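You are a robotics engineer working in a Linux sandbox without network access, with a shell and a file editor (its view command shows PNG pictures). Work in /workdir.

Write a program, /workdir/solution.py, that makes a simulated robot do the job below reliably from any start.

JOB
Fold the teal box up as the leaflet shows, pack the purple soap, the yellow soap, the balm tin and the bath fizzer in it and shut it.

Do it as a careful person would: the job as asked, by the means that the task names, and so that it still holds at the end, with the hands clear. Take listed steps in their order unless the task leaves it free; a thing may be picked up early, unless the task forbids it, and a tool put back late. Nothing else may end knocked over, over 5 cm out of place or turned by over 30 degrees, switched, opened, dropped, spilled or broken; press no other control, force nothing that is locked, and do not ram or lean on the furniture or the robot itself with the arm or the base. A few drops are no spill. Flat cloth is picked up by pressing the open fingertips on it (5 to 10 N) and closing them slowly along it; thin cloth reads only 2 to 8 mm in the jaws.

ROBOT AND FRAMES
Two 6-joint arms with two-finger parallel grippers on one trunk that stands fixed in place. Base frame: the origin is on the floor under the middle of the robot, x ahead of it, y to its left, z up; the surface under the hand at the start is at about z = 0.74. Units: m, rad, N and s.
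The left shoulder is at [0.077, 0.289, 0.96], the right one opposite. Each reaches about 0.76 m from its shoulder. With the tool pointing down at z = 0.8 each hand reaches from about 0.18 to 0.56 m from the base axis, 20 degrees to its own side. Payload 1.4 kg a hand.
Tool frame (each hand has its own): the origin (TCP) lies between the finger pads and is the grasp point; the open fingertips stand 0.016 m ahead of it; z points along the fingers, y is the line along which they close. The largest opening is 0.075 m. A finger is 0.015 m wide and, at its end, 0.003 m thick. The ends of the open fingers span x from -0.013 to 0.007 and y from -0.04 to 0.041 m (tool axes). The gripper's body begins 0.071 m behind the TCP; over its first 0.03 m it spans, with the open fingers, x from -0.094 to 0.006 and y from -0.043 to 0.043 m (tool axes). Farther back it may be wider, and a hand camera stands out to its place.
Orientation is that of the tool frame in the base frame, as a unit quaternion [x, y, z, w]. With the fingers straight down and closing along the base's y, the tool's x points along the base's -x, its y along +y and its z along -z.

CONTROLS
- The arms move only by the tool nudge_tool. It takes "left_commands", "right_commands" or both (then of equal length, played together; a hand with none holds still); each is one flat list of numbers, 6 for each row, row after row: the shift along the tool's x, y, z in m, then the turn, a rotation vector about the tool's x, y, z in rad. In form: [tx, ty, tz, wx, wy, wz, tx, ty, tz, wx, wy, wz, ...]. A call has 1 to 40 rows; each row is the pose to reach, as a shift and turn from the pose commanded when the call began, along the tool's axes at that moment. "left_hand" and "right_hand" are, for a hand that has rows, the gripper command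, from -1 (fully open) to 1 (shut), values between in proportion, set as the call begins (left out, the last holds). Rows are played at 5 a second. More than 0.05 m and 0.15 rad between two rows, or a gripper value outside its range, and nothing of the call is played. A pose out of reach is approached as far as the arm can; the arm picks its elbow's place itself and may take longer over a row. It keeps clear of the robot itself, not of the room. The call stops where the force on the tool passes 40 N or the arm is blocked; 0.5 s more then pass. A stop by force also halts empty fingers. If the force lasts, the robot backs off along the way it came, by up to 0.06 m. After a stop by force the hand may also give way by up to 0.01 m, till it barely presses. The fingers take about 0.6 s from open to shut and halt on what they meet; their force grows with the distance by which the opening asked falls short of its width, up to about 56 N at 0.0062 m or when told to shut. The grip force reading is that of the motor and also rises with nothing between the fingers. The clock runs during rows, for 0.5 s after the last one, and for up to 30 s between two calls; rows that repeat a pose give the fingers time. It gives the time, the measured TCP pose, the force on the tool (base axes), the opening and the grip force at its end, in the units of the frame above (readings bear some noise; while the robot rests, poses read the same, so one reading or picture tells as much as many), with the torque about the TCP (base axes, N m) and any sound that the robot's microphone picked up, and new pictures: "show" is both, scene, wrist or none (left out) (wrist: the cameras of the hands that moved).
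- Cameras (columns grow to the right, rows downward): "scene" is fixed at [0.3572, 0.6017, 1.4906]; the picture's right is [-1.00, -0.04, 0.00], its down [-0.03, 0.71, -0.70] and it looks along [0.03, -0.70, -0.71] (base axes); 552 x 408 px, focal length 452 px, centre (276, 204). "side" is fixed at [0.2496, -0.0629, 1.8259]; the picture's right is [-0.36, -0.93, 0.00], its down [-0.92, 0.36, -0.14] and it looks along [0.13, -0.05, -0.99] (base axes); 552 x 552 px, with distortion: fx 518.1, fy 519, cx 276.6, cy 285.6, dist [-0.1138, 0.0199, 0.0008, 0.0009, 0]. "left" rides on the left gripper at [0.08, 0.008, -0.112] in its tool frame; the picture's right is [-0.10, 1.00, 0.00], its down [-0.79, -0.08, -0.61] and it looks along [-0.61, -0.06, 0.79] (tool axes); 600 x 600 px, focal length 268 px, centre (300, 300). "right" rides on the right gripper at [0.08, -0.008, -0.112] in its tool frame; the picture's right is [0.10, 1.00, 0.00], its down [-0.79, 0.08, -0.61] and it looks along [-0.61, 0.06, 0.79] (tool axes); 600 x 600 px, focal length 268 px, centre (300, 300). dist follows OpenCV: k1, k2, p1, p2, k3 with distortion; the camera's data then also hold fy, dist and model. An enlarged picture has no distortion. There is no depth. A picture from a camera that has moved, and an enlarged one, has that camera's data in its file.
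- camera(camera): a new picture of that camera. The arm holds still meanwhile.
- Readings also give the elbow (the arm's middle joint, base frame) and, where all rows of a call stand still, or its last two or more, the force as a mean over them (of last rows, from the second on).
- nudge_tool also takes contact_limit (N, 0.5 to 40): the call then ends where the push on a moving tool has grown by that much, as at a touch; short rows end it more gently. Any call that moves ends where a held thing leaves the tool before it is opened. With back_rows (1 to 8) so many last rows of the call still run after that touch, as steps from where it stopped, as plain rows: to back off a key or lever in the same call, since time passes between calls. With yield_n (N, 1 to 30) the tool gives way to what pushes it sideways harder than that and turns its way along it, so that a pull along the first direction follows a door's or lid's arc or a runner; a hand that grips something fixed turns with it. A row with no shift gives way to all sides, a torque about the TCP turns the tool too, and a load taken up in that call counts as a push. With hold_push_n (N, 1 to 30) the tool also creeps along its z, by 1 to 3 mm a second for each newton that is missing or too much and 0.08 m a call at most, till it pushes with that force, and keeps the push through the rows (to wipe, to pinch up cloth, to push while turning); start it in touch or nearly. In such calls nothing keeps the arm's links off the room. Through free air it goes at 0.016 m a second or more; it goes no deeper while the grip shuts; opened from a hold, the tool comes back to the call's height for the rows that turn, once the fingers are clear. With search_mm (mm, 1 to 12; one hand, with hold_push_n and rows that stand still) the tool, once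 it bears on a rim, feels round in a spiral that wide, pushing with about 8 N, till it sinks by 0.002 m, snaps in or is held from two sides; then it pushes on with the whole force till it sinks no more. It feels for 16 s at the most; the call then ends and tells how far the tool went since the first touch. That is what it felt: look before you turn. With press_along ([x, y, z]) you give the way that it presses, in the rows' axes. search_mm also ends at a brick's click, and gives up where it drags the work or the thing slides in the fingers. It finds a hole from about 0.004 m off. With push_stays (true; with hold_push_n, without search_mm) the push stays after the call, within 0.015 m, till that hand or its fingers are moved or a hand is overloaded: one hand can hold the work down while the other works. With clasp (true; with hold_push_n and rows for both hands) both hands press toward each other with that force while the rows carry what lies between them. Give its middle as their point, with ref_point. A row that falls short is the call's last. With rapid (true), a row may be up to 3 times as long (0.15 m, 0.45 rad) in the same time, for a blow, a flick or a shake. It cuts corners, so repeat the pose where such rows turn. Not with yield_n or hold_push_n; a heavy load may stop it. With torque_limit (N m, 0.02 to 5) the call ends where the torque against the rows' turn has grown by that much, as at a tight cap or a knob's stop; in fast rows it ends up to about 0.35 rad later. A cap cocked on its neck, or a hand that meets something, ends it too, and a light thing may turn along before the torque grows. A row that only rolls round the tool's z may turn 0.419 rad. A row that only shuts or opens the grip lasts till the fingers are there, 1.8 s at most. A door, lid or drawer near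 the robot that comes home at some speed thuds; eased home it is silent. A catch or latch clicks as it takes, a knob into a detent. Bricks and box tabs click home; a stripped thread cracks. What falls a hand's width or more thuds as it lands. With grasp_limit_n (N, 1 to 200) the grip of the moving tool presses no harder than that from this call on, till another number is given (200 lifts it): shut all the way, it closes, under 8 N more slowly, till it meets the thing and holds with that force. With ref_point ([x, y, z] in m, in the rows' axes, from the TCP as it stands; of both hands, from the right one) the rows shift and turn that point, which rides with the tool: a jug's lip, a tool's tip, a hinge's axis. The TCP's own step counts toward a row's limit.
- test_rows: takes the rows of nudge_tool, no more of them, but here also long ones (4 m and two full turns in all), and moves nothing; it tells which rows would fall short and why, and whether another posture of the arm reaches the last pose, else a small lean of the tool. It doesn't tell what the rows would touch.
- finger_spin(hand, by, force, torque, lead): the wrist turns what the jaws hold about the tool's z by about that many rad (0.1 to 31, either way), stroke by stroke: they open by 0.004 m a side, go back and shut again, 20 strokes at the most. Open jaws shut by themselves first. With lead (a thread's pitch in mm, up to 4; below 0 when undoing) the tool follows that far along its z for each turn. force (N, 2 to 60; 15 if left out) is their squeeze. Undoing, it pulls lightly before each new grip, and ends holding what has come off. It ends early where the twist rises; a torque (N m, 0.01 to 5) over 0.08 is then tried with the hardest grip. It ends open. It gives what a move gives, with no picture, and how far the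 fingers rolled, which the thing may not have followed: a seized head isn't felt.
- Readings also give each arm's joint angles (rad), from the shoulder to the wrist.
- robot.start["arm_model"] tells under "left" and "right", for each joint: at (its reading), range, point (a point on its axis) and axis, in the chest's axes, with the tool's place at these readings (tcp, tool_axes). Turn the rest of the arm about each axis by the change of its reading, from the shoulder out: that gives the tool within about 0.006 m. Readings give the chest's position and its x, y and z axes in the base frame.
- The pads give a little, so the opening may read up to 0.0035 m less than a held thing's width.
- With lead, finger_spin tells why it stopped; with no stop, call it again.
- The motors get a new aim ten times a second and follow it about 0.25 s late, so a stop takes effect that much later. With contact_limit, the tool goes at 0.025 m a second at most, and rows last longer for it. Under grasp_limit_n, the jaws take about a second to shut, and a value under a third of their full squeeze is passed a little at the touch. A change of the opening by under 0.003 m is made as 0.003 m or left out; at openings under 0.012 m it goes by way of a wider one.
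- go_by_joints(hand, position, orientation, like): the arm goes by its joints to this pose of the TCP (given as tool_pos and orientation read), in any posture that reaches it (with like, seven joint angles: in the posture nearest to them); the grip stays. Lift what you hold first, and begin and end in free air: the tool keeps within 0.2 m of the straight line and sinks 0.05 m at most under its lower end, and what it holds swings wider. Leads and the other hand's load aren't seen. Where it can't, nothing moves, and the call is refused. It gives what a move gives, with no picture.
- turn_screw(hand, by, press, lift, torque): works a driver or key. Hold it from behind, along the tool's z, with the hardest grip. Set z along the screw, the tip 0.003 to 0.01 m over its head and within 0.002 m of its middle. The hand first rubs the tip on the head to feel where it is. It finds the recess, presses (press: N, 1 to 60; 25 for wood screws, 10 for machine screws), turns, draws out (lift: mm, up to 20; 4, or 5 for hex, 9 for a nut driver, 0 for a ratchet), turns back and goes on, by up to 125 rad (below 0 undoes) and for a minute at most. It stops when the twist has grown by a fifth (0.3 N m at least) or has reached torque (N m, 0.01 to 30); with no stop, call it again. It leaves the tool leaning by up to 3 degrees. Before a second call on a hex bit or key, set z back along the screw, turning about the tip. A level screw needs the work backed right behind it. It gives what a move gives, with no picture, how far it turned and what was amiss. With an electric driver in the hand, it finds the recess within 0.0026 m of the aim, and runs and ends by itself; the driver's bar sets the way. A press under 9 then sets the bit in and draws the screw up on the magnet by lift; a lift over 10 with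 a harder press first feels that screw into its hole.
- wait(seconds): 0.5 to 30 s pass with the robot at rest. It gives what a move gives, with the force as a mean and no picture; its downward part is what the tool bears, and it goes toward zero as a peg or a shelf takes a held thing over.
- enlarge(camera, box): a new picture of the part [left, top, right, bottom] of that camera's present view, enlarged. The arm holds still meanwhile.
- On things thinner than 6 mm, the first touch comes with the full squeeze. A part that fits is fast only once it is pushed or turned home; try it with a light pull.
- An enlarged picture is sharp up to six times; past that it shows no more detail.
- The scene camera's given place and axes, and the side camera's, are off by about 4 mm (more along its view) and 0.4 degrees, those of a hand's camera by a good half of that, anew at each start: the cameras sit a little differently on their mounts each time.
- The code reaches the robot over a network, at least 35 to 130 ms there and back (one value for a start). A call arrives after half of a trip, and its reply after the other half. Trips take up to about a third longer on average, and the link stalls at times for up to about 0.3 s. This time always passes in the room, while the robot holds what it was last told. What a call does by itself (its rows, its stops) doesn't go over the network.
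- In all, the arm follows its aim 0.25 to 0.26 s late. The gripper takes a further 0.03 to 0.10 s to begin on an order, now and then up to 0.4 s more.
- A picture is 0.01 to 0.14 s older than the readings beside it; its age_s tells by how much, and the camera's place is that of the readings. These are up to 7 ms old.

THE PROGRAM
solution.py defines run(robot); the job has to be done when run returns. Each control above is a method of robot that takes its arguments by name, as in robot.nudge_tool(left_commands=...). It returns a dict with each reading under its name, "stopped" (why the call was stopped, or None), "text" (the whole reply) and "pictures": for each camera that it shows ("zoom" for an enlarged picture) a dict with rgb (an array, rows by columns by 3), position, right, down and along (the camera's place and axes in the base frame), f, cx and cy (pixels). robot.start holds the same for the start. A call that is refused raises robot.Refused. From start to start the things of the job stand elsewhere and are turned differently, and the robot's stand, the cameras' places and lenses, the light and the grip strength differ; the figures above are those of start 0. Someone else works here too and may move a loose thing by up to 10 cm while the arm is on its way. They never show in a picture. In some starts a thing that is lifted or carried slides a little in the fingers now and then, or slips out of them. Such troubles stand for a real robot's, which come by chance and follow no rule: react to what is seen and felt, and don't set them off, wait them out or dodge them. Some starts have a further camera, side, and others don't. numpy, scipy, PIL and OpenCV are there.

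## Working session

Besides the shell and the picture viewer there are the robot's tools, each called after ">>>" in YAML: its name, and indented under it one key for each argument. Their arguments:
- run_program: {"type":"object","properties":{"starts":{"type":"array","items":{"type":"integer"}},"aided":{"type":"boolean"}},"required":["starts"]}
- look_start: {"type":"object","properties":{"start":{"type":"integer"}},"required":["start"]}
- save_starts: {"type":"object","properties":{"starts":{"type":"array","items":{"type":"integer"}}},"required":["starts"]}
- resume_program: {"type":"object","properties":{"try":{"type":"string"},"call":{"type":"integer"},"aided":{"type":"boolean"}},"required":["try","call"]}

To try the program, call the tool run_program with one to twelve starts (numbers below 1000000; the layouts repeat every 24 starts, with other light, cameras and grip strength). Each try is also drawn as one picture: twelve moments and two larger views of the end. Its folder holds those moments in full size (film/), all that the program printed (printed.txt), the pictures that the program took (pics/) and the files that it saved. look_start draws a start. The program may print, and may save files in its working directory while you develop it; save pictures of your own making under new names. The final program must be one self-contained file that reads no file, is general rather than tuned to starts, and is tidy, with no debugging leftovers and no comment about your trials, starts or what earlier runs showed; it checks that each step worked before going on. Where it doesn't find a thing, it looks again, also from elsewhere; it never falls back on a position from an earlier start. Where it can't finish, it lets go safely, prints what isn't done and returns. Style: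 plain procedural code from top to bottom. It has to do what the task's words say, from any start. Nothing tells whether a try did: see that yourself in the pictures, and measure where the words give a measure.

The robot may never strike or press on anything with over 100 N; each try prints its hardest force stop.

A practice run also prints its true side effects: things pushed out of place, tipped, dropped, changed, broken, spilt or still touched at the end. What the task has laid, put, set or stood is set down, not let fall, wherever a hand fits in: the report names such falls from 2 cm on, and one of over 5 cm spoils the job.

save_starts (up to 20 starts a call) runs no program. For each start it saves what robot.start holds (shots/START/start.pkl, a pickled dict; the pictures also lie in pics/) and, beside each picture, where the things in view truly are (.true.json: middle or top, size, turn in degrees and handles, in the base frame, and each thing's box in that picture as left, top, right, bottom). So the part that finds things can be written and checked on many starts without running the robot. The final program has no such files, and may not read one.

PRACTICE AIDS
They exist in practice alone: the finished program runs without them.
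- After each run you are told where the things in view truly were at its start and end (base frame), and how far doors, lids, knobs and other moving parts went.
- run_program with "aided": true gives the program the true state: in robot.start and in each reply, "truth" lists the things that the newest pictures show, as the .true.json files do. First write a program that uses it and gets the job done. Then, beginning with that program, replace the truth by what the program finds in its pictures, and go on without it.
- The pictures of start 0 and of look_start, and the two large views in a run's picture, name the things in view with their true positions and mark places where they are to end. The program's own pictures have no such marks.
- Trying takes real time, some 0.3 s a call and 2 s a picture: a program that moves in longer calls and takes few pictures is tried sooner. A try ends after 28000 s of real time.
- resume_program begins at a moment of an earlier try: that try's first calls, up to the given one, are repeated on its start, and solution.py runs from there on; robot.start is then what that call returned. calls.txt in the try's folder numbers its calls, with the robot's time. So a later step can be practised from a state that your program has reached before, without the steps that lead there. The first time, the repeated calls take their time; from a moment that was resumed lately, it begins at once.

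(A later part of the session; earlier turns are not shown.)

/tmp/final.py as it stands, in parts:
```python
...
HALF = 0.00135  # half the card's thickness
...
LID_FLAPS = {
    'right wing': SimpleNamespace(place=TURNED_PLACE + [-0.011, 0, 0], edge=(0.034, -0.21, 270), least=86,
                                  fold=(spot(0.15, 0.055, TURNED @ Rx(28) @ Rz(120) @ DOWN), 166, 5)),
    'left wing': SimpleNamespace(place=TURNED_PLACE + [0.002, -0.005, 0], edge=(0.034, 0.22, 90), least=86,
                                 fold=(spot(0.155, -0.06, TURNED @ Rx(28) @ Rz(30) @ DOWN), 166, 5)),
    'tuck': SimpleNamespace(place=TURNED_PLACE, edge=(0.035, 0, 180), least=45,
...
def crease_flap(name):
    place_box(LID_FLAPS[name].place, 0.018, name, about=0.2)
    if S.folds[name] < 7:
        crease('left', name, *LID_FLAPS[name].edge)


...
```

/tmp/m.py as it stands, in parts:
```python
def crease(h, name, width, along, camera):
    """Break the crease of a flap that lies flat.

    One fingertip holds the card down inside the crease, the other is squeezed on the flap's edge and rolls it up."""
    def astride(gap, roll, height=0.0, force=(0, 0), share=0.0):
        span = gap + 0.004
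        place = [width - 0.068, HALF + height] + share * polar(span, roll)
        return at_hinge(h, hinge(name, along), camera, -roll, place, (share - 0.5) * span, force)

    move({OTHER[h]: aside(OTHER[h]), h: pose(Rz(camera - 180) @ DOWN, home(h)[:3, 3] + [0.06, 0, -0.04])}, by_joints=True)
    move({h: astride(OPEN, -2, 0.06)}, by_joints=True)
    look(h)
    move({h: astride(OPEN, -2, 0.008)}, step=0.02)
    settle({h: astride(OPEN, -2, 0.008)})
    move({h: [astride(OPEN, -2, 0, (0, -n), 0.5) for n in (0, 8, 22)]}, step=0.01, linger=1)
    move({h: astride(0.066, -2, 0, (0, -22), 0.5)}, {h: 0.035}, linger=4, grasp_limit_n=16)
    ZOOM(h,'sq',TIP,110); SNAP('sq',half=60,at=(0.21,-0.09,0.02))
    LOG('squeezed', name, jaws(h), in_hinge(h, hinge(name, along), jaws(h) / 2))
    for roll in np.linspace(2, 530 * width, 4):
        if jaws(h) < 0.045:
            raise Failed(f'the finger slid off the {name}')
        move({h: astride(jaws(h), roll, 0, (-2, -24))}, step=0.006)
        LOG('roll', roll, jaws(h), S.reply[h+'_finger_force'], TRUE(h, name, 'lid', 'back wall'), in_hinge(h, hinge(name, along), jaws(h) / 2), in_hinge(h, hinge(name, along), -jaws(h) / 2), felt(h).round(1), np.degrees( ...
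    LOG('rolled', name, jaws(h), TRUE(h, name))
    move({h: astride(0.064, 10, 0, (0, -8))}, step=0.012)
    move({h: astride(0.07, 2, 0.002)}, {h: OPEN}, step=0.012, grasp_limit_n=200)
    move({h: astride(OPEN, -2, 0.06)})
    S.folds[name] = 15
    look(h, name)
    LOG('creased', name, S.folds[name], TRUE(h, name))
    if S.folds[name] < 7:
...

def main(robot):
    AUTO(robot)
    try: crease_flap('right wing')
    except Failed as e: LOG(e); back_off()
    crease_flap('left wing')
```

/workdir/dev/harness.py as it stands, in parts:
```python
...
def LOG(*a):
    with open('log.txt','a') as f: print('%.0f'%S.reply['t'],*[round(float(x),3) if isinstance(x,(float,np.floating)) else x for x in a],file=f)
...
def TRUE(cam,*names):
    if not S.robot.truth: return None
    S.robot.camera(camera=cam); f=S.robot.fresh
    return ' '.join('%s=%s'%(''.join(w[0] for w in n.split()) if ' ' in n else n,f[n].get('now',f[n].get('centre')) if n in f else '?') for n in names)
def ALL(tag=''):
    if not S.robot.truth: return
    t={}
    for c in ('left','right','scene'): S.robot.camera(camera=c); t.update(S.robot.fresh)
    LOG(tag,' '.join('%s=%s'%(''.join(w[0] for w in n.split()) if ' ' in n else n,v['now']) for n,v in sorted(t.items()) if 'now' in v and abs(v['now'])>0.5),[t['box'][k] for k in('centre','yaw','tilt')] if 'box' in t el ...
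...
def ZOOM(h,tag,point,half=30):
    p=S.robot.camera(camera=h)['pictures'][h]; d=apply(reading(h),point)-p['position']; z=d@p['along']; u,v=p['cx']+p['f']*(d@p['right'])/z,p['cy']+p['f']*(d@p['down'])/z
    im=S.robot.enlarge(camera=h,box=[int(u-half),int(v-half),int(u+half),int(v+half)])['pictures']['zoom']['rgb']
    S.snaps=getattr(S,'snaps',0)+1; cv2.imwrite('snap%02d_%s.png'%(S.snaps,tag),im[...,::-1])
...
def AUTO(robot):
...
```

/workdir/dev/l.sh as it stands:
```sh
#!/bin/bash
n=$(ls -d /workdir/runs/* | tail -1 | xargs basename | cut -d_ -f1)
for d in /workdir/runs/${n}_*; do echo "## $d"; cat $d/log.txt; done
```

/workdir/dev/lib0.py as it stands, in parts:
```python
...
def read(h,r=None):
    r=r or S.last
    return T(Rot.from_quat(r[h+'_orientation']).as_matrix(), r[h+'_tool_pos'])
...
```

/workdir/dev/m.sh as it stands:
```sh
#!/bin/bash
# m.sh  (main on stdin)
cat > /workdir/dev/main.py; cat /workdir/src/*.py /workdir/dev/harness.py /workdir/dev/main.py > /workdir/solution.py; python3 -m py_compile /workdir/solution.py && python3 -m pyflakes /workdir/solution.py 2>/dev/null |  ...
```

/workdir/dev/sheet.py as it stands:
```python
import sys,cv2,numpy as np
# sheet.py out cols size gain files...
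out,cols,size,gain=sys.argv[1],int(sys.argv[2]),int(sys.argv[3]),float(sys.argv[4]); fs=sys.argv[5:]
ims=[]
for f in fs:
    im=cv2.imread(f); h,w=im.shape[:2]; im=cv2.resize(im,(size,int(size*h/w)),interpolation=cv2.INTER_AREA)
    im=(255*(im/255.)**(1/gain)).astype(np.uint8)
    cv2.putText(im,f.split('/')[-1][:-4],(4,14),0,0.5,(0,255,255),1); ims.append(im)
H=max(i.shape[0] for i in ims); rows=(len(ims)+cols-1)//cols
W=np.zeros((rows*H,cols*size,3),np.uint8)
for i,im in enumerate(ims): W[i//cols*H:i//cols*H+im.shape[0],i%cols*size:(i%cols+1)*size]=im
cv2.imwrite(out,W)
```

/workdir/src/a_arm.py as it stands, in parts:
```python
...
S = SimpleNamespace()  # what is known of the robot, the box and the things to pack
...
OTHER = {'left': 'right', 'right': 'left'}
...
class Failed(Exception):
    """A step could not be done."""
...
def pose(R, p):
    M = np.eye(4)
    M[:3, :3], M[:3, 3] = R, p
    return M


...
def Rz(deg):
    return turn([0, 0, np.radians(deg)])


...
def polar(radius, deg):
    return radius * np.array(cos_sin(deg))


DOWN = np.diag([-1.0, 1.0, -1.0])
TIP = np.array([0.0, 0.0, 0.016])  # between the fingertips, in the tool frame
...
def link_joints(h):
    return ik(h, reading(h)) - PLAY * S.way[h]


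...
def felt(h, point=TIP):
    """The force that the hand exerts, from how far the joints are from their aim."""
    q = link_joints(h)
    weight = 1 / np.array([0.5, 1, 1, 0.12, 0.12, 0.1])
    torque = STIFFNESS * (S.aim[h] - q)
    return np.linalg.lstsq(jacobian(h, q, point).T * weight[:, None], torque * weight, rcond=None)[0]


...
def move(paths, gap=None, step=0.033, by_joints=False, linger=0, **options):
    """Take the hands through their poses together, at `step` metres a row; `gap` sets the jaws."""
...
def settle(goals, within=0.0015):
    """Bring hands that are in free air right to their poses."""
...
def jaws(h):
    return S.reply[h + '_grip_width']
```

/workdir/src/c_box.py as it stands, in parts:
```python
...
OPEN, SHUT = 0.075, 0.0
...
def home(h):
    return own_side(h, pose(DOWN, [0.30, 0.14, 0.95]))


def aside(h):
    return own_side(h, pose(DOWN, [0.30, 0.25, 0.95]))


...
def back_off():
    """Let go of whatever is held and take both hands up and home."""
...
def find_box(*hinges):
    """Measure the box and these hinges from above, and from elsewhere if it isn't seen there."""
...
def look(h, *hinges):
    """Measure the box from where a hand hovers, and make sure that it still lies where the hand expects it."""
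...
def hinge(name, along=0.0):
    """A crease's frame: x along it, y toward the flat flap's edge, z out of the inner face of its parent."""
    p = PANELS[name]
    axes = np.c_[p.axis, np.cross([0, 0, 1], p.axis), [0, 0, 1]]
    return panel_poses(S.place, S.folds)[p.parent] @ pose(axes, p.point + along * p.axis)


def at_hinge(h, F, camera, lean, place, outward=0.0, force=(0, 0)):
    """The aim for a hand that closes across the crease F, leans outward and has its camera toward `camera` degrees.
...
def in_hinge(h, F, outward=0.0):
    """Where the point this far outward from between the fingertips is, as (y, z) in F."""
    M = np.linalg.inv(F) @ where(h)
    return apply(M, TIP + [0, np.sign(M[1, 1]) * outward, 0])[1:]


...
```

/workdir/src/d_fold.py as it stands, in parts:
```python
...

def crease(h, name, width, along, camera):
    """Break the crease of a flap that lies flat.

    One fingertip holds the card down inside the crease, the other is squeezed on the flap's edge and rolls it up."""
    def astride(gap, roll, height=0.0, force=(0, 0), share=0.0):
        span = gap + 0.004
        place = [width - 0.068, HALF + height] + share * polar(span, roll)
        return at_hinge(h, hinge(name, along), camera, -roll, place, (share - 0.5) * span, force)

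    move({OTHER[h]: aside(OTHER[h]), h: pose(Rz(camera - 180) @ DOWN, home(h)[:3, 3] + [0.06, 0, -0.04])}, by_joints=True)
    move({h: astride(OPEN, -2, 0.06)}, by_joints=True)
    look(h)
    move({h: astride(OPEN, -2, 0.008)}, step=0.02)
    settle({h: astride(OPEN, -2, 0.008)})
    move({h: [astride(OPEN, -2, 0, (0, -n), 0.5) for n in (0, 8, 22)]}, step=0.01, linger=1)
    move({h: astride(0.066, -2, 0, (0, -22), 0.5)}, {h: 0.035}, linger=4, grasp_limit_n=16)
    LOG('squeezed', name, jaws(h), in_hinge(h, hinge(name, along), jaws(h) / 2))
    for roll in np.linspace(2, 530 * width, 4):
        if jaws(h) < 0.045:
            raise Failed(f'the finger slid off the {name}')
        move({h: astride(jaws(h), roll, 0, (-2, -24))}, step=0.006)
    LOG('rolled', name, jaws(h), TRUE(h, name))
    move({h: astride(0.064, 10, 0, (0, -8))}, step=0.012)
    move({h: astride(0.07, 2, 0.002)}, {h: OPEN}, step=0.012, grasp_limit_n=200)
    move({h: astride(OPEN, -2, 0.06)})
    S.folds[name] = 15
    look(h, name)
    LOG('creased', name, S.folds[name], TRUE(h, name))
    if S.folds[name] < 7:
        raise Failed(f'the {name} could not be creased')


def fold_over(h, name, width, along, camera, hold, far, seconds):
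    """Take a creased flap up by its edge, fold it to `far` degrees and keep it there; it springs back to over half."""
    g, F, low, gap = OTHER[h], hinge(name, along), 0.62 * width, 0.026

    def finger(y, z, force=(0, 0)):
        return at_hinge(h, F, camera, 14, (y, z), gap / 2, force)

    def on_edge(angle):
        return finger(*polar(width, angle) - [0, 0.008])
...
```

>>> resume_program:
  try: "091_start6"
  call: 384
  aided: true

```text
start 6: the program ran to its end; ended at 616 s after 54 calls; force stops 0; side effects: gift box lid is still touched; picture: runs/101_start6/film.png
truly, at the start (base frame, m): teal box middle [0.436, -0.015, 0.741], turned -96.0 degrees; purple soap middle [0.405, 0.209, 0.751], turned -13.0 degrees; teal box inside top [0.438, -0.015, 0.743], turned -96.0 degrees; yellow soap middle [0.422, -0.248, 0.751], turned -63.0 degrees; balm tin middle [0.595, 0.199, 0.75], turned 30.0 degrees; bath fizzer middle [0.31, -0.252, 0.752], turned 74.0 degrees; teal box left front ear middle [0.348, 0.108, 0.741], turned to -0.0 degrees (shut 90.0, open 0.0); teal box left side middle [0.448, 0.098, 0.741], turned to 0.0 degrees (shut 90.0, open 0.0); teal box right front ear middle [0.325, -0.117, 0.741], turned to -0.0 degrees (shut 90.0, open 0.0); teal box front wall middle [0.338, -0.004, 0.741], turned to -0.0 degrees (shut 90.0, open 0.0); teal box wall top middle [0.314, -0.002, 0.741], turned to -0.0 degrees (shut 90.0, open 0.0); teal box inner wall middle [0.289, 0.001, 0.741], turned to 0.0 degrees (shut 90.0, open 0.0); teal box right side middle [0.424, -0.127, 0.741], turned to 0.0 degrees (shut 90.0, open 0.0); teal box left back ear middle [0.545, 0.087, 0.741], turned to 0.0 degrees (shut 90.0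, open 0.0); teal box back wall middle [0.534, -0.025, 0.741], turned to -0.0 degrees (shut 90.0, open 0.0); teal box right back ear middle [0.521, -0.137, 0.741], turned to 0.0 degrees (shut 90.0, open 0.0)
truly, at the end (base frame, m): teal box middle [0.371, -0.067, 0.742], turned -1.0 degrees; purple soap middle [0.414, -0.033, 0.754], turned -1.0 degrees; teal box inside top [0.371, -0.066, 0.743], turned -1.0 degrees; yellow soap middle [0.408, -0.088, 0.754], turned -1.0 degrees; balm tin middle [0.334, -0.034, 0.753], turned 38.0 degrees; bath fizzer middle [0.329, -0.089, 0.755], turned 62.0 degrees; teal box left lid wing middle [0.271, 0.129, 0.743], turned to 3.9 degrees (shut 90.0, open 0.0); teal box lid middle [0.375, 0.124, 0.741], turned to 0.0 degrees (shut 90.0, open 0.0); teal box lid flap middle [0.376, 0.212, 0.741], turned to 0.1 degrees (shut 90.0, open 0.0); teal box back wall middle [0.373, 0.031, 0.741], turned to -0.0 degrees (shut 90.0, open 0.0); teal box left back ear middle [0.305, 0.011, 0.763], turned to 81.4 degrees (shut 90.0, open 0.0); teal box right lid wing middle [0.478, 0.125, 0.742], turned to 0.4 degrees (shut 90.0, open 0.0); teal box right back ear middle [0.44, 0.007, 0.763], turned to 83.8 degrees (shut 90.0, open 0.0); teal box wall top middle [0.369, -0.141, 0.785], turned to 90.2 degrees (shut 90.0, open 0.0); teal box left side middle [0.279, -0.066, 0.763], turned to 89.1 degrees (shut 90.0, open 0.0); teal box left front ear middle [0.305, -0.14, 0.763], turned to 89.5 degrees (shut 90.0, open 0.0)
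truly, parts that move: teal box left front ear turns from 90 (shut) to 0 (open) degrees: -0 at the start, -2.2 to 147.1 on the way, 89.5 at the end; teal box left side turns from 90 (shut) to 0 (open) degrees: 0 at the start, 0 to 135.4 on the way, 89.1 at the end; teal box right front ear turns from 90 (shut) to 0 (open) degrees: -0 at the start, -0.9 to 156.6 on the way, 89.5 at the end; teal box front wall turns from 90 (shut) to 0 (open) degrees: -0 at the start, -0 to 91.6 on the way, 89.3 at the end; teal box wall top turns from 90 (shut) to 0 (open) degrees: -0 at the start, -0 to 98.1 on the way, 90.2 at the end; teal box inner wall turns from 90 (shut) to 0 (open) degrees: 0 at the start, 0 to 110.3 on the way, 88.8 at the end; teal box right side turns from 90 (shut) to 0 (open) degrees: 0 at the start, 0 to 134.6 on the way, 89.1 at the end; teal box left back ear turns from 90 (shut) to 0 (open) degrees: 0 at the start, -2.2 to 141.7 on the way, 81.4 at the end
```

```bash
cd /workdir; dev/l.sh | cut -c1-220; cat dev/s.sh
```

```text
## /workdir/runs/101_start6
567 ## from [(np.float64(0.011786205152169375), '091_start6/ck_packed')]
570 found [ 0.3781 -0.0613  1.5831] {'right wing': 0}
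581 squeezed right wing 0.067 [ 0.0286 -0.0093]
583 roll 2.0 0.066 12.8 rw=8.2 lid=0.0 bw=-0.0 [ 0.0281 -0.0048] [-0.0383 -0.0061] [  1.6  -0.2 -23.3] [ 16.  43.  99.  34.  90. 103.]
585 roll 7.34 0.05 0.1 rw=0.4 lid=0.0 bw=-0.0 [ 0.0103 -0.0017] [-0.0391 -0.0061] [  1.7  -0.1 -23.3] [ 17.  39. 107.  26.  91. 104.]
587 roll 12.68 0.036 0.0 rw=0.4 lid=0.0 bw=-0.0 [-0.0049  0.0003] [-0.0409 -0.0061] [  1.2  -0.1 -23.8] [ 18.  35. 115.  17.  92. 104.]
587 the finger slid off the right wing
597 found [ 0.3785 -0.0611  1.58  ] {'left wing': 0}
610 squeezed left wing 0.065 [ 0.0365 -0.0038]
612 roll 2.0 0.065 11.5 lw=9.2 lid=0.0 bw=-0.0 [0.036  0.0014] [-0.0289 -0.0016] [  0.   -0.9 -25.2] [ 42.  26. 129.  24.  88. -52.]
614 roll 7.34 0.064 14.5 lw=18.6 lid=0.0 bw=-0.0 [0.034  0.0069] [-0.0296 -0.0017] [ -0.1  -0.9 -23.6] [ 39.  29. 124.  30.  85. -54.]
616 roll 12.68 0.037 0.1 lw=3.9 lid=0.0 bw=-0.0 [0.0074 0.0057] [-0.0287 -0.0013] [ -0.8  -1.7 -20.8] [ 37.  32. 118.  35.  83. -58.]
616 Traceback (most recent call last):
  File "solution.py", line 1573, in run
    try: main(robot)
         ~~~~^^^^^^^
  File "solution.py", line 1656, in main
    crease_flap('left wing')
    ~~~~~~~~~~~^^^^^^^^^^^^^
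  File "solution.py", line 1326, in crease_flap
    crease('left', name, *LID_FLAPS[name].edge)
    ~~~~~~^^^^^^^^^^^^^^^^^^^^^^^^^^^^^^^^^^^^^
  File "solution.py", line 1637, in crease
    raise Failed(f'the finger slid off the {name}')
<run_path>.Failed: the finger slid off the left wing

#!/bin/bash
# contact sheet of the last run's snaps: s.sh cols size [glob]
n=$(ls -d /workdir/runs/* | tail -1 | xargs basename | cut -d_ -f1)
python3 /workdir/dev/sheet.py /tmp/s.png $1 $2 1.4 /workdir/runs/${n}_*/snap${3:-*}.png
```

```bash
cd /workdir; ls runs/101_start6/snap*; dev/s.sh 4 400
```

```text
runs/101_start6/snap01_sq.png
runs/101_start6/snap02_sq_sc.png
runs/101_start6/snap03_roll.png
runs/101_start6/snap04_roll.png
runs/101_start6/snap05_roll.png
runs/101_start6/snap06_sq.png
runs/101_start6/snap07_sq_sc.png
runs/101_start6/snap08_roll.png
runs/101_start6/snap09_roll.png
runs/101_start6/snap10_roll.png
```

View /tmp/s.png

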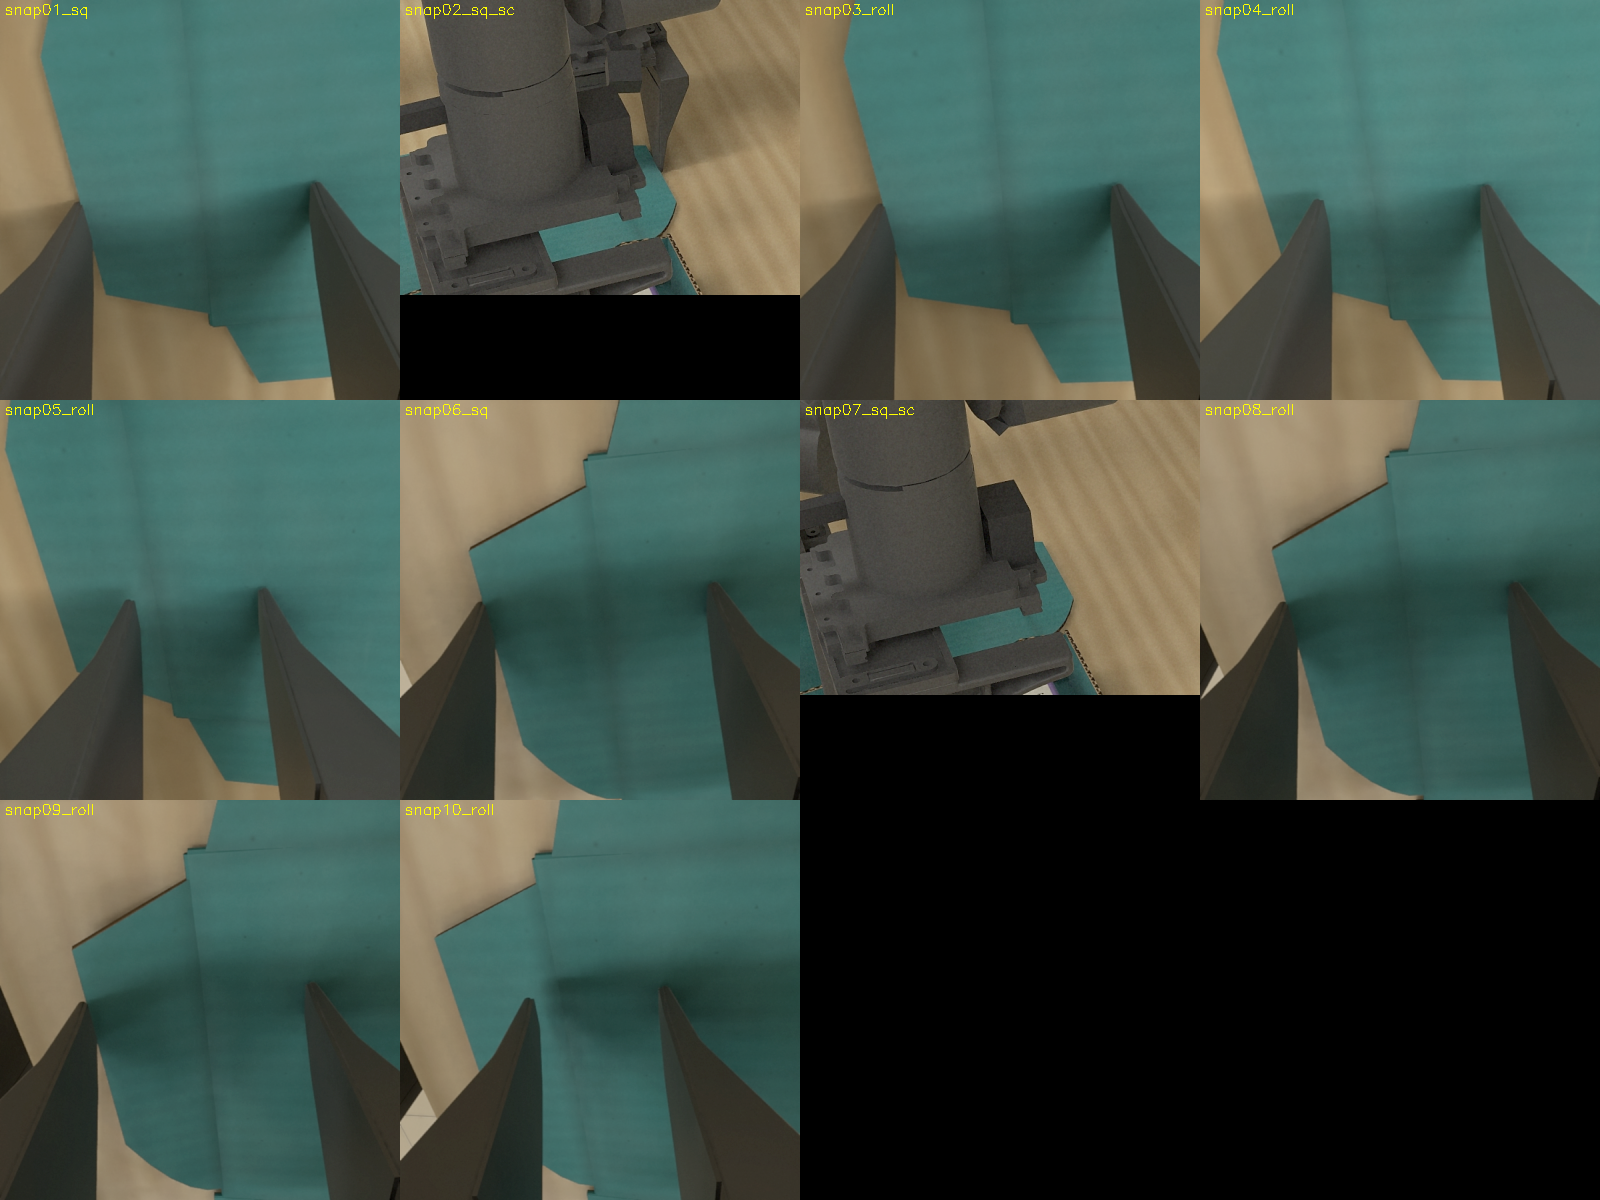

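```bash
cd /workdir; python3 - <<'EOF'
s=open('/workdir/src/d_fold.py').read()
a=s.index('def crease(h'); b=s.index('def fold_over')
f=s[a:b]
f=f.replace("""        move({h: astride(jaws(h), roll, 0, (-2, -24))}, step=0.006)
""","""        move({h: astride(jaws(h), roll, 0, (-7, -24))}, step=0.008, grasp_limit_n=22)
        LOG('roll', roll, jaws(h), S.reply[h+'_finger_force'], TRUE(h, name), in_hinge(h, hinge(name, along), jaws(h) / 2), in_hinge(h, hinge(name, along), -jaws(h) / 2), felt(h).round(1), S.reply[h+'_ft_force'])
""").replace("""    LOG('squeezed', name, jaws(h),""","""    LOG('squeezed', name, jaws(h), S.reply[h+'_finger_force'],""").replace("np.linspace(2, 530 * width, 4)","np.linspace(-1, 530 * width, 5)")
open('/tmp/m.py','w').write(f+'''
def main(robot):
    AUTO(robot)
    for n in LID_FLAPS:
        try: crease_flap(n)
        except Failed as e: LOG(e); back_off()
''')
EOF
dev/m.sh < /tmp/m.py
```

```text
(no output)
```

>>> resume_program:
  try: "091_start6"
  call: 384
  aided: true

```text
start 6: the program ran to its end; ended at 648 s after 71 calls; force stops 0; side effects: none; picture: runs/102_start6/film.png
truly, at the start (base frame, m): teal box middle [0.436, -0.015, 0.741], turned -96.0 degrees; purple soap middle [0.405, 0.209, 0.751], turned -13.0 degrees; teal box inside top [0.438, -0.015, 0.743], turned -96.0 degrees; yellow soap middle [0.422, -0.248, 0.751], turned -63.0 degrees; balm tin middle [0.595, 0.199, 0.75], turned 30.0 degrees; bath fizzer middle [0.31, -0.252, 0.752], turned 74.0 degrees; teal box left front ear middle [0.348, 0.108, 0.741], turned to -0.0 degrees (shut 90.0, open 0.0); teal box left side middle [0.448, 0.098, 0.741], turned to 0.0 degrees (shut 90.0, open 0.0); teal box right front ear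 middle [0.325, -0.117, 0.741], turned to -0.0 degrees (shut 90.0, open 0.0); teal box front wall middle [0.338, -0.004, 0.741], turned to -0.0 degrees (shut 90.0, open 0.0); teal box wall top middle [0.314, -0.002, 0.741], turned to -0.0 degrees (shut 90.0, open 0.0); teal box inner wall middle [0.289, 0.001, 0.741], turned to 0.0 degrees (shut 90.0, open 0.0); teal box right side middle [0.424, -0.127, 0.741], turned to 0.0 degrees (shut 90.0, open 0.0); teal box left back ear middle [0.545, 0.087, 0.741], turned to 0.0 degrees (shut 90.0, open 0.0); teal box back wall middle [0.534, -0.025, 0.741], turned to -0.0 degrees (shut 90.0, open 0.0); teal box right back ear middle [0.521, -0.137, 0.741], turned to 0.0 degrees (shut 90.0, open 0.0)
truly, at the end (base frame, m): teal box middle [0.371, -0.073, 0.741], turned -1.0 degrees; purple soap middle [0.414, -0.037, 0.754], turned -1.0 degrees; teal box inside top [0.371, -0.071, 0.743], turned -1.0 degrees; yellow soap middle [0.409, -0.092, 0.754], turned -1.0 degrees; balm tin middle [0.335, -0.037, 0.753], turned 37.0 degrees; bath fizzer middle [0.33, -0.093, 0.755], turned 62.0 degrees; teal box lid flap middle [0.377, 0.207, 0.744], turned to 9.0 degrees (shut 90.0, open 0.0); teal box lid middle [0.376, 0.119, 0.741], turned to 0.0 degrees (shut 90.0, open 0.0); teal box left lid wing middle [0.273, 0.124, 0.744], turned to 9.5 degrees (shut 90.0, open 0.0); teal box right lid wing middle [0.479, 0.119, 0.743], turned to 4.8 degrees (shut 90.0, open 0.0); teal box back wall middle [0.373, 0.026, 0.741], turned to -0.0 degrees (shut 90.0, open 0.0); teal box wall top middle [0.37, -0.146, 0.785], turned to 90.2 degrees (shut 90.0, open 0.0); teal box left back ear middle [0.305, 0.006, 0.763], turned to 81.2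 degrees (shut 90.0, open 0.0); teal box right back ear middle [0.441, 0.002, 0.763], turned to 83.7 degrees (shut 90.0, open 0.0); teal box front wall middle [0.37, -0.149, 0.763], turned to 89.3 degrees (shut 90.0, open 0.0); teal box left side middle [0.28, -0.071, 0.763], turned to 89.1 degrees (shut 90.0, open 0.0)
truly, parts that move: teal box left front ear turns from 90 (shut) to 0 (open) degrees: -0 at the start, -0 to 89.5 on the way, 89.5 at the end; teal box left side turns from 90 (shut) to 0 (open) degrees: 0 at the start, 0 to 89.1 on the way, 89.1 at the end; teal box right front ear turns from 90 (shut) to 0 (open) degrees: -0 at the start, -0 to 89.5 on the way, 89.5 at the end; teal box front wall turns from 90 (shut) to 0 (open) degrees: -0 at the start, -0 to 89.3 on the way, 89.3 at the end; teal box wall top turns from 90 (shut) to 0 (open) degrees: -0 at the start, -0 to 90.2 on the way, 90.2 at the end; teal box inner wall turns from 90 (shut) to 0 (open) degrees: 0 at the start, 0 to 88.8 on the way, 88.8 at the end; teal box right side turns from 90 (shut) to 0 (open) degrees: 0 at the start, 0 to 89.1 on the way, 89.1 at the end; teal box left back ear turns from 90 (shut) to 0 (open) degrees: 0 at the start, 0 to 81.4 on the way, 81.2 at the end
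```

```bash
cd /workdir; dev/l.sh | cut -c1-220
```

```text
## /workdir/runs/102_start6
567 ## from [(np.float64(0.011660999932161967), '091_start6/ck_packed')]
570 found [ 0.378  -0.0612  1.583 ] {'right wing': 0}
581 squeezed right wing 0.066 13.7 [ 0.0289 -0.0095]
583 roll -1.0 0.066 20.7 rw=1.6 [ 0.0266 -0.0098] [-0.0398 -0.0068] [ -3.1  -0.  -23.3] [8.9, -0.2, 25.1]
584 roll 3.755 0.066 17.8 rw=11.1 [ 0.0248 -0.0041] [-0.041  -0.0064] [ -3.3   0.  -23.5] [9.2, 0.5, 21.5]
586 roll 8.51 0.058 11.3 rw=19.9 [0.022  0.0013] [-0.0351 -0.0065] [ -4.    0.3 -22.1] [7.5, -0.3, 21.3]
587 roll 13.265 0.035 0.0 rw=4.8 [-0.0001 -0.    ] [-0.0339 -0.0067] [ -4.4   0.6 -21.3] [8.1, 0.7, 21.3]
587 the finger slid off the right wing
598 found [ 0.3767 -0.062   1.5888] {'left wing': 1}
611 squeezed left wing 0.064 14.1 [ 0.0357 -0.0037]
612 roll -1.0 0.064 19.3 lw=3.0 [ 0.0342 -0.0022] [-0.0295 -0.0013] [  4.8  -1.1 -25.8] [-12.9, -0.4, 25.2]
614 roll 3.755 0.063 20.0 lw=12.5 [0.0328 0.0033] [-0.0303 -0.0011] [  4.8  -1.2 -24.4] [-9.3, 0.9, 24.4]
615 roll 8.51 0.062 19.0 lw=21.3 [0.0308 0.0082] [-0.0308 -0.0013] [  4.9  -1.3 -23.4] [-10.0, -0.2, 24.7]
618 roll 13.265 0.034 0.0 lw=9.5 [0.0112 0.0067] [-0.0221 -0.0011] [  4.9  -1.5 -20.7] [-6.3, -1.7, 18.2]
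618 the finger slid off the left wing
627 found [ 0.3775 -0.0629  1.5815] {'tuck': -4}
637 squeezed tuck 0.064 10.2 [ 0.0372 -0.0062]
638 roll -1.0 0.064 20.8 tuck=2.7 [ 0.0348 -0.0045] [-0.0286 -0.0034] [  1.2  -3.9 -23.6] [-1.5, 10.2, 23.4]
639 roll 3.888 0.063 18.1 tuck=12.4 [0.0333 0.0011] [-0.0297 -0.0031] [  1.   -4.1 -22.4] [-2.1, 8.9, 23.5]
641 roll 8.775 0.055 12.0 tuck=22.6 [0.0312 0.0072] [-0.023  -0.0026] [  1.1  -4.9 -22.1] [-0.2, 8.0, 24.6]
642 roll 13.663 0.046 9.9 tuck=28.0 [0.0282 0.0103] [-0.0158 -0.0026] [  0.6  -6.6 -21.1] [-2.3, 11.2, 23.6]
643 roll 18.55 0.034 0.0 tuck=9.0 [0.0195 0.01  ] [-0.0117 -0.0025] [  0.2  -7.8 -20.5] [-2.5, 11.2, 22.4]
643 rolled tuck 0.034 tuck=9.0
648 creased tuck 7.745 tuck=9.0
```

```bash
cd /workdir; python3 - <<'EOF'
p='/workdir/src/d_fold.py'; s=open(p).read()
a=s.index('def crease(h'); b=s.index('def fold_over')
s=s[:a]+'''def crease(h, name, width, along, camera):
    """Break the crease of a flap that lies flat.

    One fingertip holds the card down inside the crease, the other is squeezed on the flap's edge and rolls it up."""
    def astride(gap, roll, height=0.0, force=(0, 0), share=0.0):
        span = gap + 0.004
        place = [pivot, HALF + height] + share * polar(span, roll)
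        return at_hinge(h, hinge(name, along), camera, -roll, place, (share - 0.5) * span, force)

    pivot = width - 0.068
    move({OTHER[h]: aside(OTHER[h]), h: pose(Rz(camera - 180) @ DOWN, home(h)[:3, 3] + [0.06, 0, -0.04])}, by_joints=True)
    move({h: astride(OPEN, -2, 0.06)}, by_joints=True)
    look(h)
    move({h: astride(OPEN, -2, 0.008)}, step=0.02)
    settle({h: astride(OPEN, -2, 0.008)})
    move({h: [astride(OPEN, -2, 0, (0, -n), 0.5) for n in (0, 8, 22)]}, step=0.01, linger=1)
    move({h: astride(0.066, -2, 0, (0, -22), 0.5)}, {h: 0.035}, linger=4, grasp_limit_n=16)
    LOG('squeezed', name, jaws(h), S.reply[h + '_finger_force'], in_hinge(h, hinge(name, along), jaws(h) / 2))
    for lift in width * np.array([0, 0.16, 0.32, 0.47, 0.62]):
        if jaws(h) < 0.042:
            break
        pivot = in_hinge(h, hinge(name, along), -jaws(h) / 2 - 0.002)[0]
        move({h: astride(jaws(h), np.degrees((lift - HALF) / jaws(h)), 0, (-10, -26))}, step=0.01, grasp_limit_n=20)
        LOG('roll', lift, jaws(h), S.reply[h + '_finger_force'], TRUE(h, name), pivot, felt(h).round(1), S.reply[h + '_ft_force'])
    held = jaws(h) > 0.042
    move({h: astride(jaws(h), 10, 0, (0, -8))}, step=0.014)
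    move({h: astride(0.07, 2, 0.002)}, {h: OPEN}, step=0.012, grasp_limit_n=200)
    move({h: astride(OPEN, -2, 0.06)})
    S.folds[name] = 15
    if not held:
        raise Failed(f'the finger slid off the {name}')


'''+s[b:]
open(p,'w').write(s)
EOF
dev/m.sh <<'EOF'
def main(robot):
    AUTO(robot)
    for n in LID_FLAPS:
        try: crease_flap(n)
        except Failed as e: LOG(e)
        back_off(); find_box(n); ALL()
EOF
```

```text
(no output)
```

>>> resume_program:
  try: "091_start6"
  call: 384
  aided: true

```text
start 6: the program ran to its end; ended at 662 s after 96 calls; force stops 0; side effects: none; picture: runs/103_start6/film.png
truly, at the start (base frame, m): teal box middle [0.436, -0.015, 0.741], turned -96.0 degrees; purple soap middle [0.405, 0.209, 0.751], turned -13.0 degrees; teal box inside top [0.438, -0.015, 0.743], turned -96.0 degrees; yellow soap middle [0.422, -0.248, 0.751], turned -63.0 degrees; balm tin middle [0.595, 0.199, 0.75], turned 30.0 degrees; bath fizzer middle [0.31, -0.252, 0.752], turned 74.0 degrees; teal box left front ear middle [0.348, 0.108, 0.741], turned to -0.0 degrees (shut 90.0, open 0.0); teal box left side middle [0.448, 0.098, 0.741], turned to 0.0 degrees (shut 90.0, open 0.0); teal box right front ear middle [0.325, -0.117, 0.741], turned to -0.0 degrees (shut 90.0, open 0.0); teal box front wall middle [0.338, -0.004, 0.741], turned to -0.0 degrees (shut 90.0, open 0.0); teal box wall top middle [0.314, -0.002, 0.741], turned to -0.0 degrees (shut 90.0, open 0.0); teal box inner wall middle [0.289, 0.001, 0.741], turned to 0.0 degrees (shut 90.0, open 0.0); teal box right side middle [0.424, -0.127, 0.741], turned to 0.0 degrees (shut 90.0, open 0.0); teal box left back ear middle [0.545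, 0.087, 0.741], turned to 0.0 degrees (shut 90.0, open 0.0); teal box back wall middle [0.534, -0.025, 0.741], turned to -0.0 degrees (shut 90.0, open 0.0); teal box right back ear middle [0.521, -0.137, 0.741], turned to 0.0 degrees (shut 90.0, open 0.0)
truly, at the end (base frame, m): teal box middle [0.369, -0.071, 0.741], turned -1.0 degrees; purple soap middle [0.412, -0.036, 0.754], turned -1.0 degrees; teal box inside top [0.369, -0.069, 0.743], turned -1.0 degrees; yellow soap middle [0.407, -0.091, 0.754], turned -1.0 degrees; balm tin middle [0.332, -0.037, 0.753], turned 38.0 degrees; bath fizzer middle [0.328, -0.093, 0.755], turned 63.0 degrees; teal box wall top middle [0.368, -0.144, 0.785], turned to 90.2 degrees (shut 90.0, open 0.0); teal box left side middle [0.277, -0.07, 0.763], turned to 89.1 degrees (shut 90.0, open 0.0); teal box inner wall middle [0.368, -0.141, 0.763], turned to 88.8 degrees (shut 90.0, open 0.0); teal box front wall middle [0.368, -0.148, 0.763], turned to 89.3 degrees (shut 90.0, open 0.0); teal box left lid wing middle [0.268, 0.124, 0.746], turned to 16.6 degrees (shut 90.0, open 0.0); teal box lid middle [0.371, 0.12, 0.741], turned to 0.0 degrees (shut 90.0, open 0.0); teal box left back ear middle [0.302, 0.007, 0.763], turned to 81.3 degrees (shut 90.0, open 0.0); teal box lid flap middle [0.372, 0.208, 0.747], turned to 17.2 degrees (shut 90.0, open 0.0); teal box back wall middle [0.37, 0.027, 0.741], turned to 0.0 degrees (shut 90.0, open 0.0); teal box right side middle [0.461, -0.072, 0.763], turned to 89.1 degrees (shut 90.0, open 0.0)
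truly, parts that move: teal box left front ear turns from 90 (shut) to 0 (open) degrees: -0 at the start, -0 to 89.5 on the way, 89.5 at the end; teal box left side turns from 90 (shut) to 0 (open) degrees: 0 at the start, 0 to 89.1 on the way, 89.1 at the end; teal box right front ear turns from 90 (shut) to 0 (open) degrees: -0 at the start, -0 to 89.5 on the way, 89.5 at the end; teal box front wall turns from 90 (shut) to 0 (open) degrees: -0 at the start, -0 to 89.3 on the way, 89.3 at the end; teal box wall top turns from 90 (shut) to 0 (open) degrees: -0 at the start, -0 to 90.2 on the way, 90.2 at the end; teal box inner wall turns from 90 (shut) to 0 (open) degrees: 0 at the start, 0 to 88.8 on the way, 88.8 at the end; teal box right side turns from 90 (shut) to 0 (open) degrees: 0 at the start, 0 to 89.1 on the way, 89.1 at the end; teal box left back ear turns from 90 (shut) to 0 (open) degrees: 0 at the start, 0 to 81.4 on the way, 81.3 at the end
```

```bash
cd /workdir; dev/l.sh | cut -c1-220
```

```text
## /workdir/runs/103_start6
567 ## from [(np.float64(0.011660999932161967), '091_start6/ck_packed')]
570 found [ 0.378  -0.0612  1.583 ] {'right wing': 0}
581 squeezed right wing 0.066 13.3 [ 0.0291 -0.0094]
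584 roll 0.0 0.066 16.2 rw=3.7 -0.039 [ -6.3   0.5 -23.9] [15.3, -1.2, 25.4]
585 roll 0.005 0.065 15.3 rw=13.9 -0.045 [ -6.6   0.3 -24.1] [12.7, 0.6, 22.6]
587 roll 0.011 0.036 0.0 rw=0.1 -0.046 [ -6.9   1.1 -22.3] [7.3, 0.2, 22.5]
592 the finger slid off the right wing
600 found [ 0.3751 -0.0621  1.6072] {'right wing': 1}
600  fw=89.3 iw=88.8 lbe=81.4 ls=89.1 rs=89.1 wt=90.2 [[0.369, -0.069, 0.741], 0.0, 0]
602 found [ 0.3753 -0.0622  1.6077] {'left wing': 0}
614 squeezed left wing 0.066 14.4 [ 0.0363 -0.0037]
616 roll 0.0 0.066 15.6 lw=1.6 -0.031 [  7.2  -1.5 -27.2] [-11.8, -1.1, 26.7]
617 roll 0.005 0.065 15.5 lw=11.6 -0.033 [  7.2  -1.5 -25.7] [-13.2, 2.6, 26.3]
618 roll 0.011 0.064 16.1 lw=22.1 -0.035 [  7.6  -1.5 -25.4] [-10.6, -0.1, 25.8]
620 roll 0.016 0.063 15.6 lw=30.2 -0.036 [  7.7  -1.3 -24.7] [-12.4, 3.3, 26.9]
621 roll 0.021 0.061 14.6 lw=40.8 -0.036 [  8.1  -1.4 -24.7] [-8.8, -0.6, 25.5]
633 found [ 0.3754 -0.0617  1.5949] {'left wing': 16}
633  fw=89.3 iw=88.8 lbe=81.4 ls=89.1 lw=16.6 rs=89.1 wt=90.2 [[0.369, -0.069, 0.741], -1.0, 0]
634 found [ 0.3753 -0.0618  1.5949] {'tuck': 0}
645 squeezed tuck 0.064 13.1 [ 0.0363 -0.0063]
646 roll 0.0 0.064 15.8 tuck=0.5 -0.029 [  1.3  -6.1 -25.5] [2.7, 10.8, 26.2]
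647 roll 0.006 0.063 16.0 tuck=11.9 -0.032 [  1.2  -6.6 -24.4] [1.6, 12.0, 26.3]
648 roll 0.011 0.062 15.8 tuck=23.3 -0.033 [  1.3  -7.1 -24.1] [-0.7, 9.5, 25.5]
650 roll 0.016 0.061 15.2 tuck=33.2 -0.033 [  1.4  -7.5 -24.2] [-1.3, 11.2, 24.5]
651 roll 0.022 0.057 10.4 tuck=42.4 -0.034 [  1.1  -8.  -24.1] [0.9, 11.9, 22.8]
661 found [ 0.3756 -0.0646  1.5963] {'tuck': 17}
661  fw=89.3 iw=88.8 lbe=81.3 ls=89.1 lw=16.6 rs=89.1 tuck=17.2 wt=90.2 [[0.369, -0.071, 0.741], -1.0, 0]
```

```bash
cd /workdir; python3 - <<'EOF'
s=open('/workdir/src/d_fold.py').read()
a=s.index('def crease(h'); b=s.index('def fold_over')
f=s[a:b]
f=f.replace("def crease(h, name, width, along, camera):","def crease(h, name, width, along, camera, r0=-2):").replace("astride(OPEN, -2, 0, (0, -n), 0.5)","astride(OPEN, r0, 0, (0, -n), 0.5)").replace("astride(0.066, -2, 0, (0, -22), 0.5)","astride(0.066, r0, 0, (0, -22), 0.5)")
f=f.replace("""    LOG('squeezed', name, jaws(h),""","""    ZOOM(h,'sq',TIP+[0,-0.033*(1 if camera==270 or name!='right wing' else -1),0],30)
    LOG('squeezed', name, in_hinge(h, hinge(name, along), -jaws(h) / 2), np.degrees(link_joints(h)).round(), TRUE(h,name), jaws(h),""").replace("for lift in width * np.array([0, 0.16, 0.32, 0.47, 0.62]):","for lift in width * np.array([0, 0.16, 0.32, 0.47, 0.62])[:S.steps]:").replace("""        LOG('roll', lift,""","""        ZOOM(h,'roll',TIP+[0,-0.033*(1 if camera==270 or name!='right wing' else -1),0],30)
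        LOG('roll', lift,""")
open('/tmp/m.py','w').write(f+'''
def main(robot):
    AUTO(robot)
    n='right wing'
    for cam,r0,S.steps in ((270,-2,2),(270,-6,5)):
        find_box(n)
        try: crease('left',n,0.034,-0.21,cam,r0)
        except Failed as e: LOG(e)
        back_off()
    find_box(n); ALL()
''')
EOF
dev/m.sh < /tmp/m.py
```

```text
(no output)
```

>>> resume_program:
  try: "091_start6"
  call: 384
  aided: true

```text
start 6: the program ran to its end; ended at 633 s after 66 calls; force stops 0; side effects: none; picture: runs/104_start6/film.png
truly, at the start (base frame, m): teal box middle [0.436, -0.015, 0.741], turned -96.0 degrees; purple soap middle [0.405, 0.209, 0.751], turned -13.0 degrees; teal box inside top [0.438, -0.015, 0.743], turned -96.0 degrees; yellow soap middle [0.422, -0.248, 0.751], turned -63.0 degrees; balm tin middle [0.595, 0.199, 0.75], turned 30.0 degrees; bath fizzer middle [0.31, -0.252, 0.752], turned 74.0 degrees; teal box left front ear middle [0.348, 0.108, 0.741], turned to -0.0 degrees (shut 90.0, open 0.0); teal box left side middle [0.448, 0.098, 0.741], turned to 0.0 degrees (shut 90.0, open 0.0); teal box right front ear middle [0.325, -0.117, 0.741], turned to -0.0 degrees (shut 90.0, open 0.0); teal box front wall middle [0.338, -0.004, 0.741], turned to -0.0 degrees (shut 90.0, open 0.0); teal box wall top middle [0.314, -0.002, 0.741], turned to -0.0 degrees (shut 90.0, open 0.0); teal box inner wall middle [0.289, 0.001, 0.741], turned to 0.0 degrees (shut 90.0, open 0.0); teal box right side middle [0.424, -0.127, 0.741], turned to 0.0 degrees (shut 90.0, open 0.0); teal box left back ear middle [0.545, 0.087, 0.741], turned to 0.0 degrees (shut 90.0, open 0.0); teal box back wall middle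 [0.534, -0.025, 0.741], turned to -0.0 degrees (shut 90.0, open 0.0); teal box right back ear middle [0.521, -0.137, 0.741], turned to 0.0 degrees (shut 90.0, open 0.0)
truly, at the end (base frame, m): teal box middle [0.363, -0.07, 0.741], turned 2.0 degrees; purple soap middle [0.405, -0.034, 0.754], turned 2.0 degrees; teal box inside top [0.363, -0.068, 0.743], turned 2.0 degrees; yellow soap middle [0.403, -0.089, 0.754], turned 2.0 degrees; balm tin middle [0.326, -0.038, 0.753], turned 41.0 degrees; bath fizzer middle [0.324, -0.094, 0.755], turned 66.0 degrees; teal box wall top middle [0.366, -0.143, 0.785], turned to 90.2 degrees (shut 90.0, open 0.0); teal box left side middle [0.271, -0.073, 0.763], turned to 89.1 degrees (shut 90.0, open 0.0); teal box inner wall middle [0.366, -0.139, 0.763], turned to 88.8 degrees (shut 90.0, open 0.0); teal box front wall middle [0.366, -0.146, 0.763], turned to 89.3 degrees (shut 90.0, open 0.0); teal box left lid wing middle [0.253, 0.12, 0.742], turned to 0.2 degrees (shut 90.0, open 0.0); teal box lid middle [0.356, 0.121, 0.741], turned to -0.0 degrees (shut 90.0, open 0.0); teal box lid flap middle [0.353, 0.21, 0.742], turned to 0.1 degrees (shut 90.0, open 0.0); teal box left back ear middle [0.293, 0.005, 0.763], turned to 81.3 degrees (shut 90.0, open 0.0); teal box back wall middle [0.359, 0.029, 0.741], turned to 0.0 degrees (shut 90.0, open 0.0); teal box right side middle [0.455, -0.066, 0.763], turned to 89.1 degrees (shut 90.0, open 0.0)
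truly, parts that move: teal box left front ear turns from 90 (shut) to 0 (open) degrees: -0 at the start, -0 to 89.5 on the way, 89.5 at the end; teal box left side turns from 90 (shut) to 0 (open) degrees: 0 at the start, 0 to 89.1 on the way, 89.1 at the end; teal box right front ear turns from 90 (shut) to 0 (open) degrees: -0 at the start, -0 to -0 on the way, -0 at the end; teal box front wall turns from 90 (shut) to 0 (open) degrees: -0 at the start, -0 to 89.3 on the way, 89.3 at the end; teal box wall top turns from 90 (shut) to 0 (open) degrees: -0 at the start, -0 to 90.2 on the way, 90.2 at the end; teal box inner wall turns from 90 (shut) to 0 (open) degrees: 0 at the start, 0 to 88.8 on the way, 88.8 at the end; teal box right side turns from 90 (shut) to 0 (open) degrees: 0 at the start, 0 to 89.1 on the way, 89.1 at the end; teal box left back ear turns from 90 (shut) to 0 (open) degrees: 0 at the start, 0 to 81.4 on the way, 81.3 at the end
```

```bash
cd /workdir; dev/l.sh | cut -c1-220; dev/s.sh 3 400
```

```text
## /workdir/runs/104_start6
567 ## from [(np.float64(0.011660999932161967), '091_start6/ck_packed')]
570 found [ 0.378  -0.0612  1.583 ] {'right wing': 0}
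581 squeezed right wing [-0.0376 -0.0061] [ 16.  47.  93.  40.  89. 103.] rw=0.1 0.066 12.9 [ 0.0285 -0.0093]
584 roll 0.0 0.066 15.9 rw=3.4 -0.04 [ -6.3   0.5 -24. ] [15.3, 0.9, 25.4]
585 roll 0.005 0.065 16.1 rw=13.9 -0.044 [ -6.7   0.4 -24.2] [11.7, -1.1, 22.4]
598 found [ 0.3762 -0.0618  1.5959] {'right wing': 0}
612 squeezed right wing [-0.0158 -0.0053] [ 16.  49.  88.  43.  89. 103.] rw=0.1 0.052 6.0 [ 0.0357 -0.0086]
615 roll 0.0 0.046 16.2 rw=3.0 -0.018 [ -6.8   0.7 -23.5] [10.5, -0.1, 25.5]
617 roll 0.005 0.045 16.3 rw=12.9 -0.023 [ -7.9   0.9 -22.8] [14.0, -0.5, 23.7]
619 roll 0.011 0.037 0.0 rw=0.1 -0.028 [ -8.3   1.3 -22.1] [12.6, -0.2, 20.9]
624 the finger slid off the right wing
632 found [ 0.3693 -0.0629  1.6449] {'right wing': 0}
632  fw=89.3 iw=88.8 lbe=81.3 ls=89.1 rs=89.1 wt=90.2 [[0.363, -0.07, 0.741], 2.0, 0]
```

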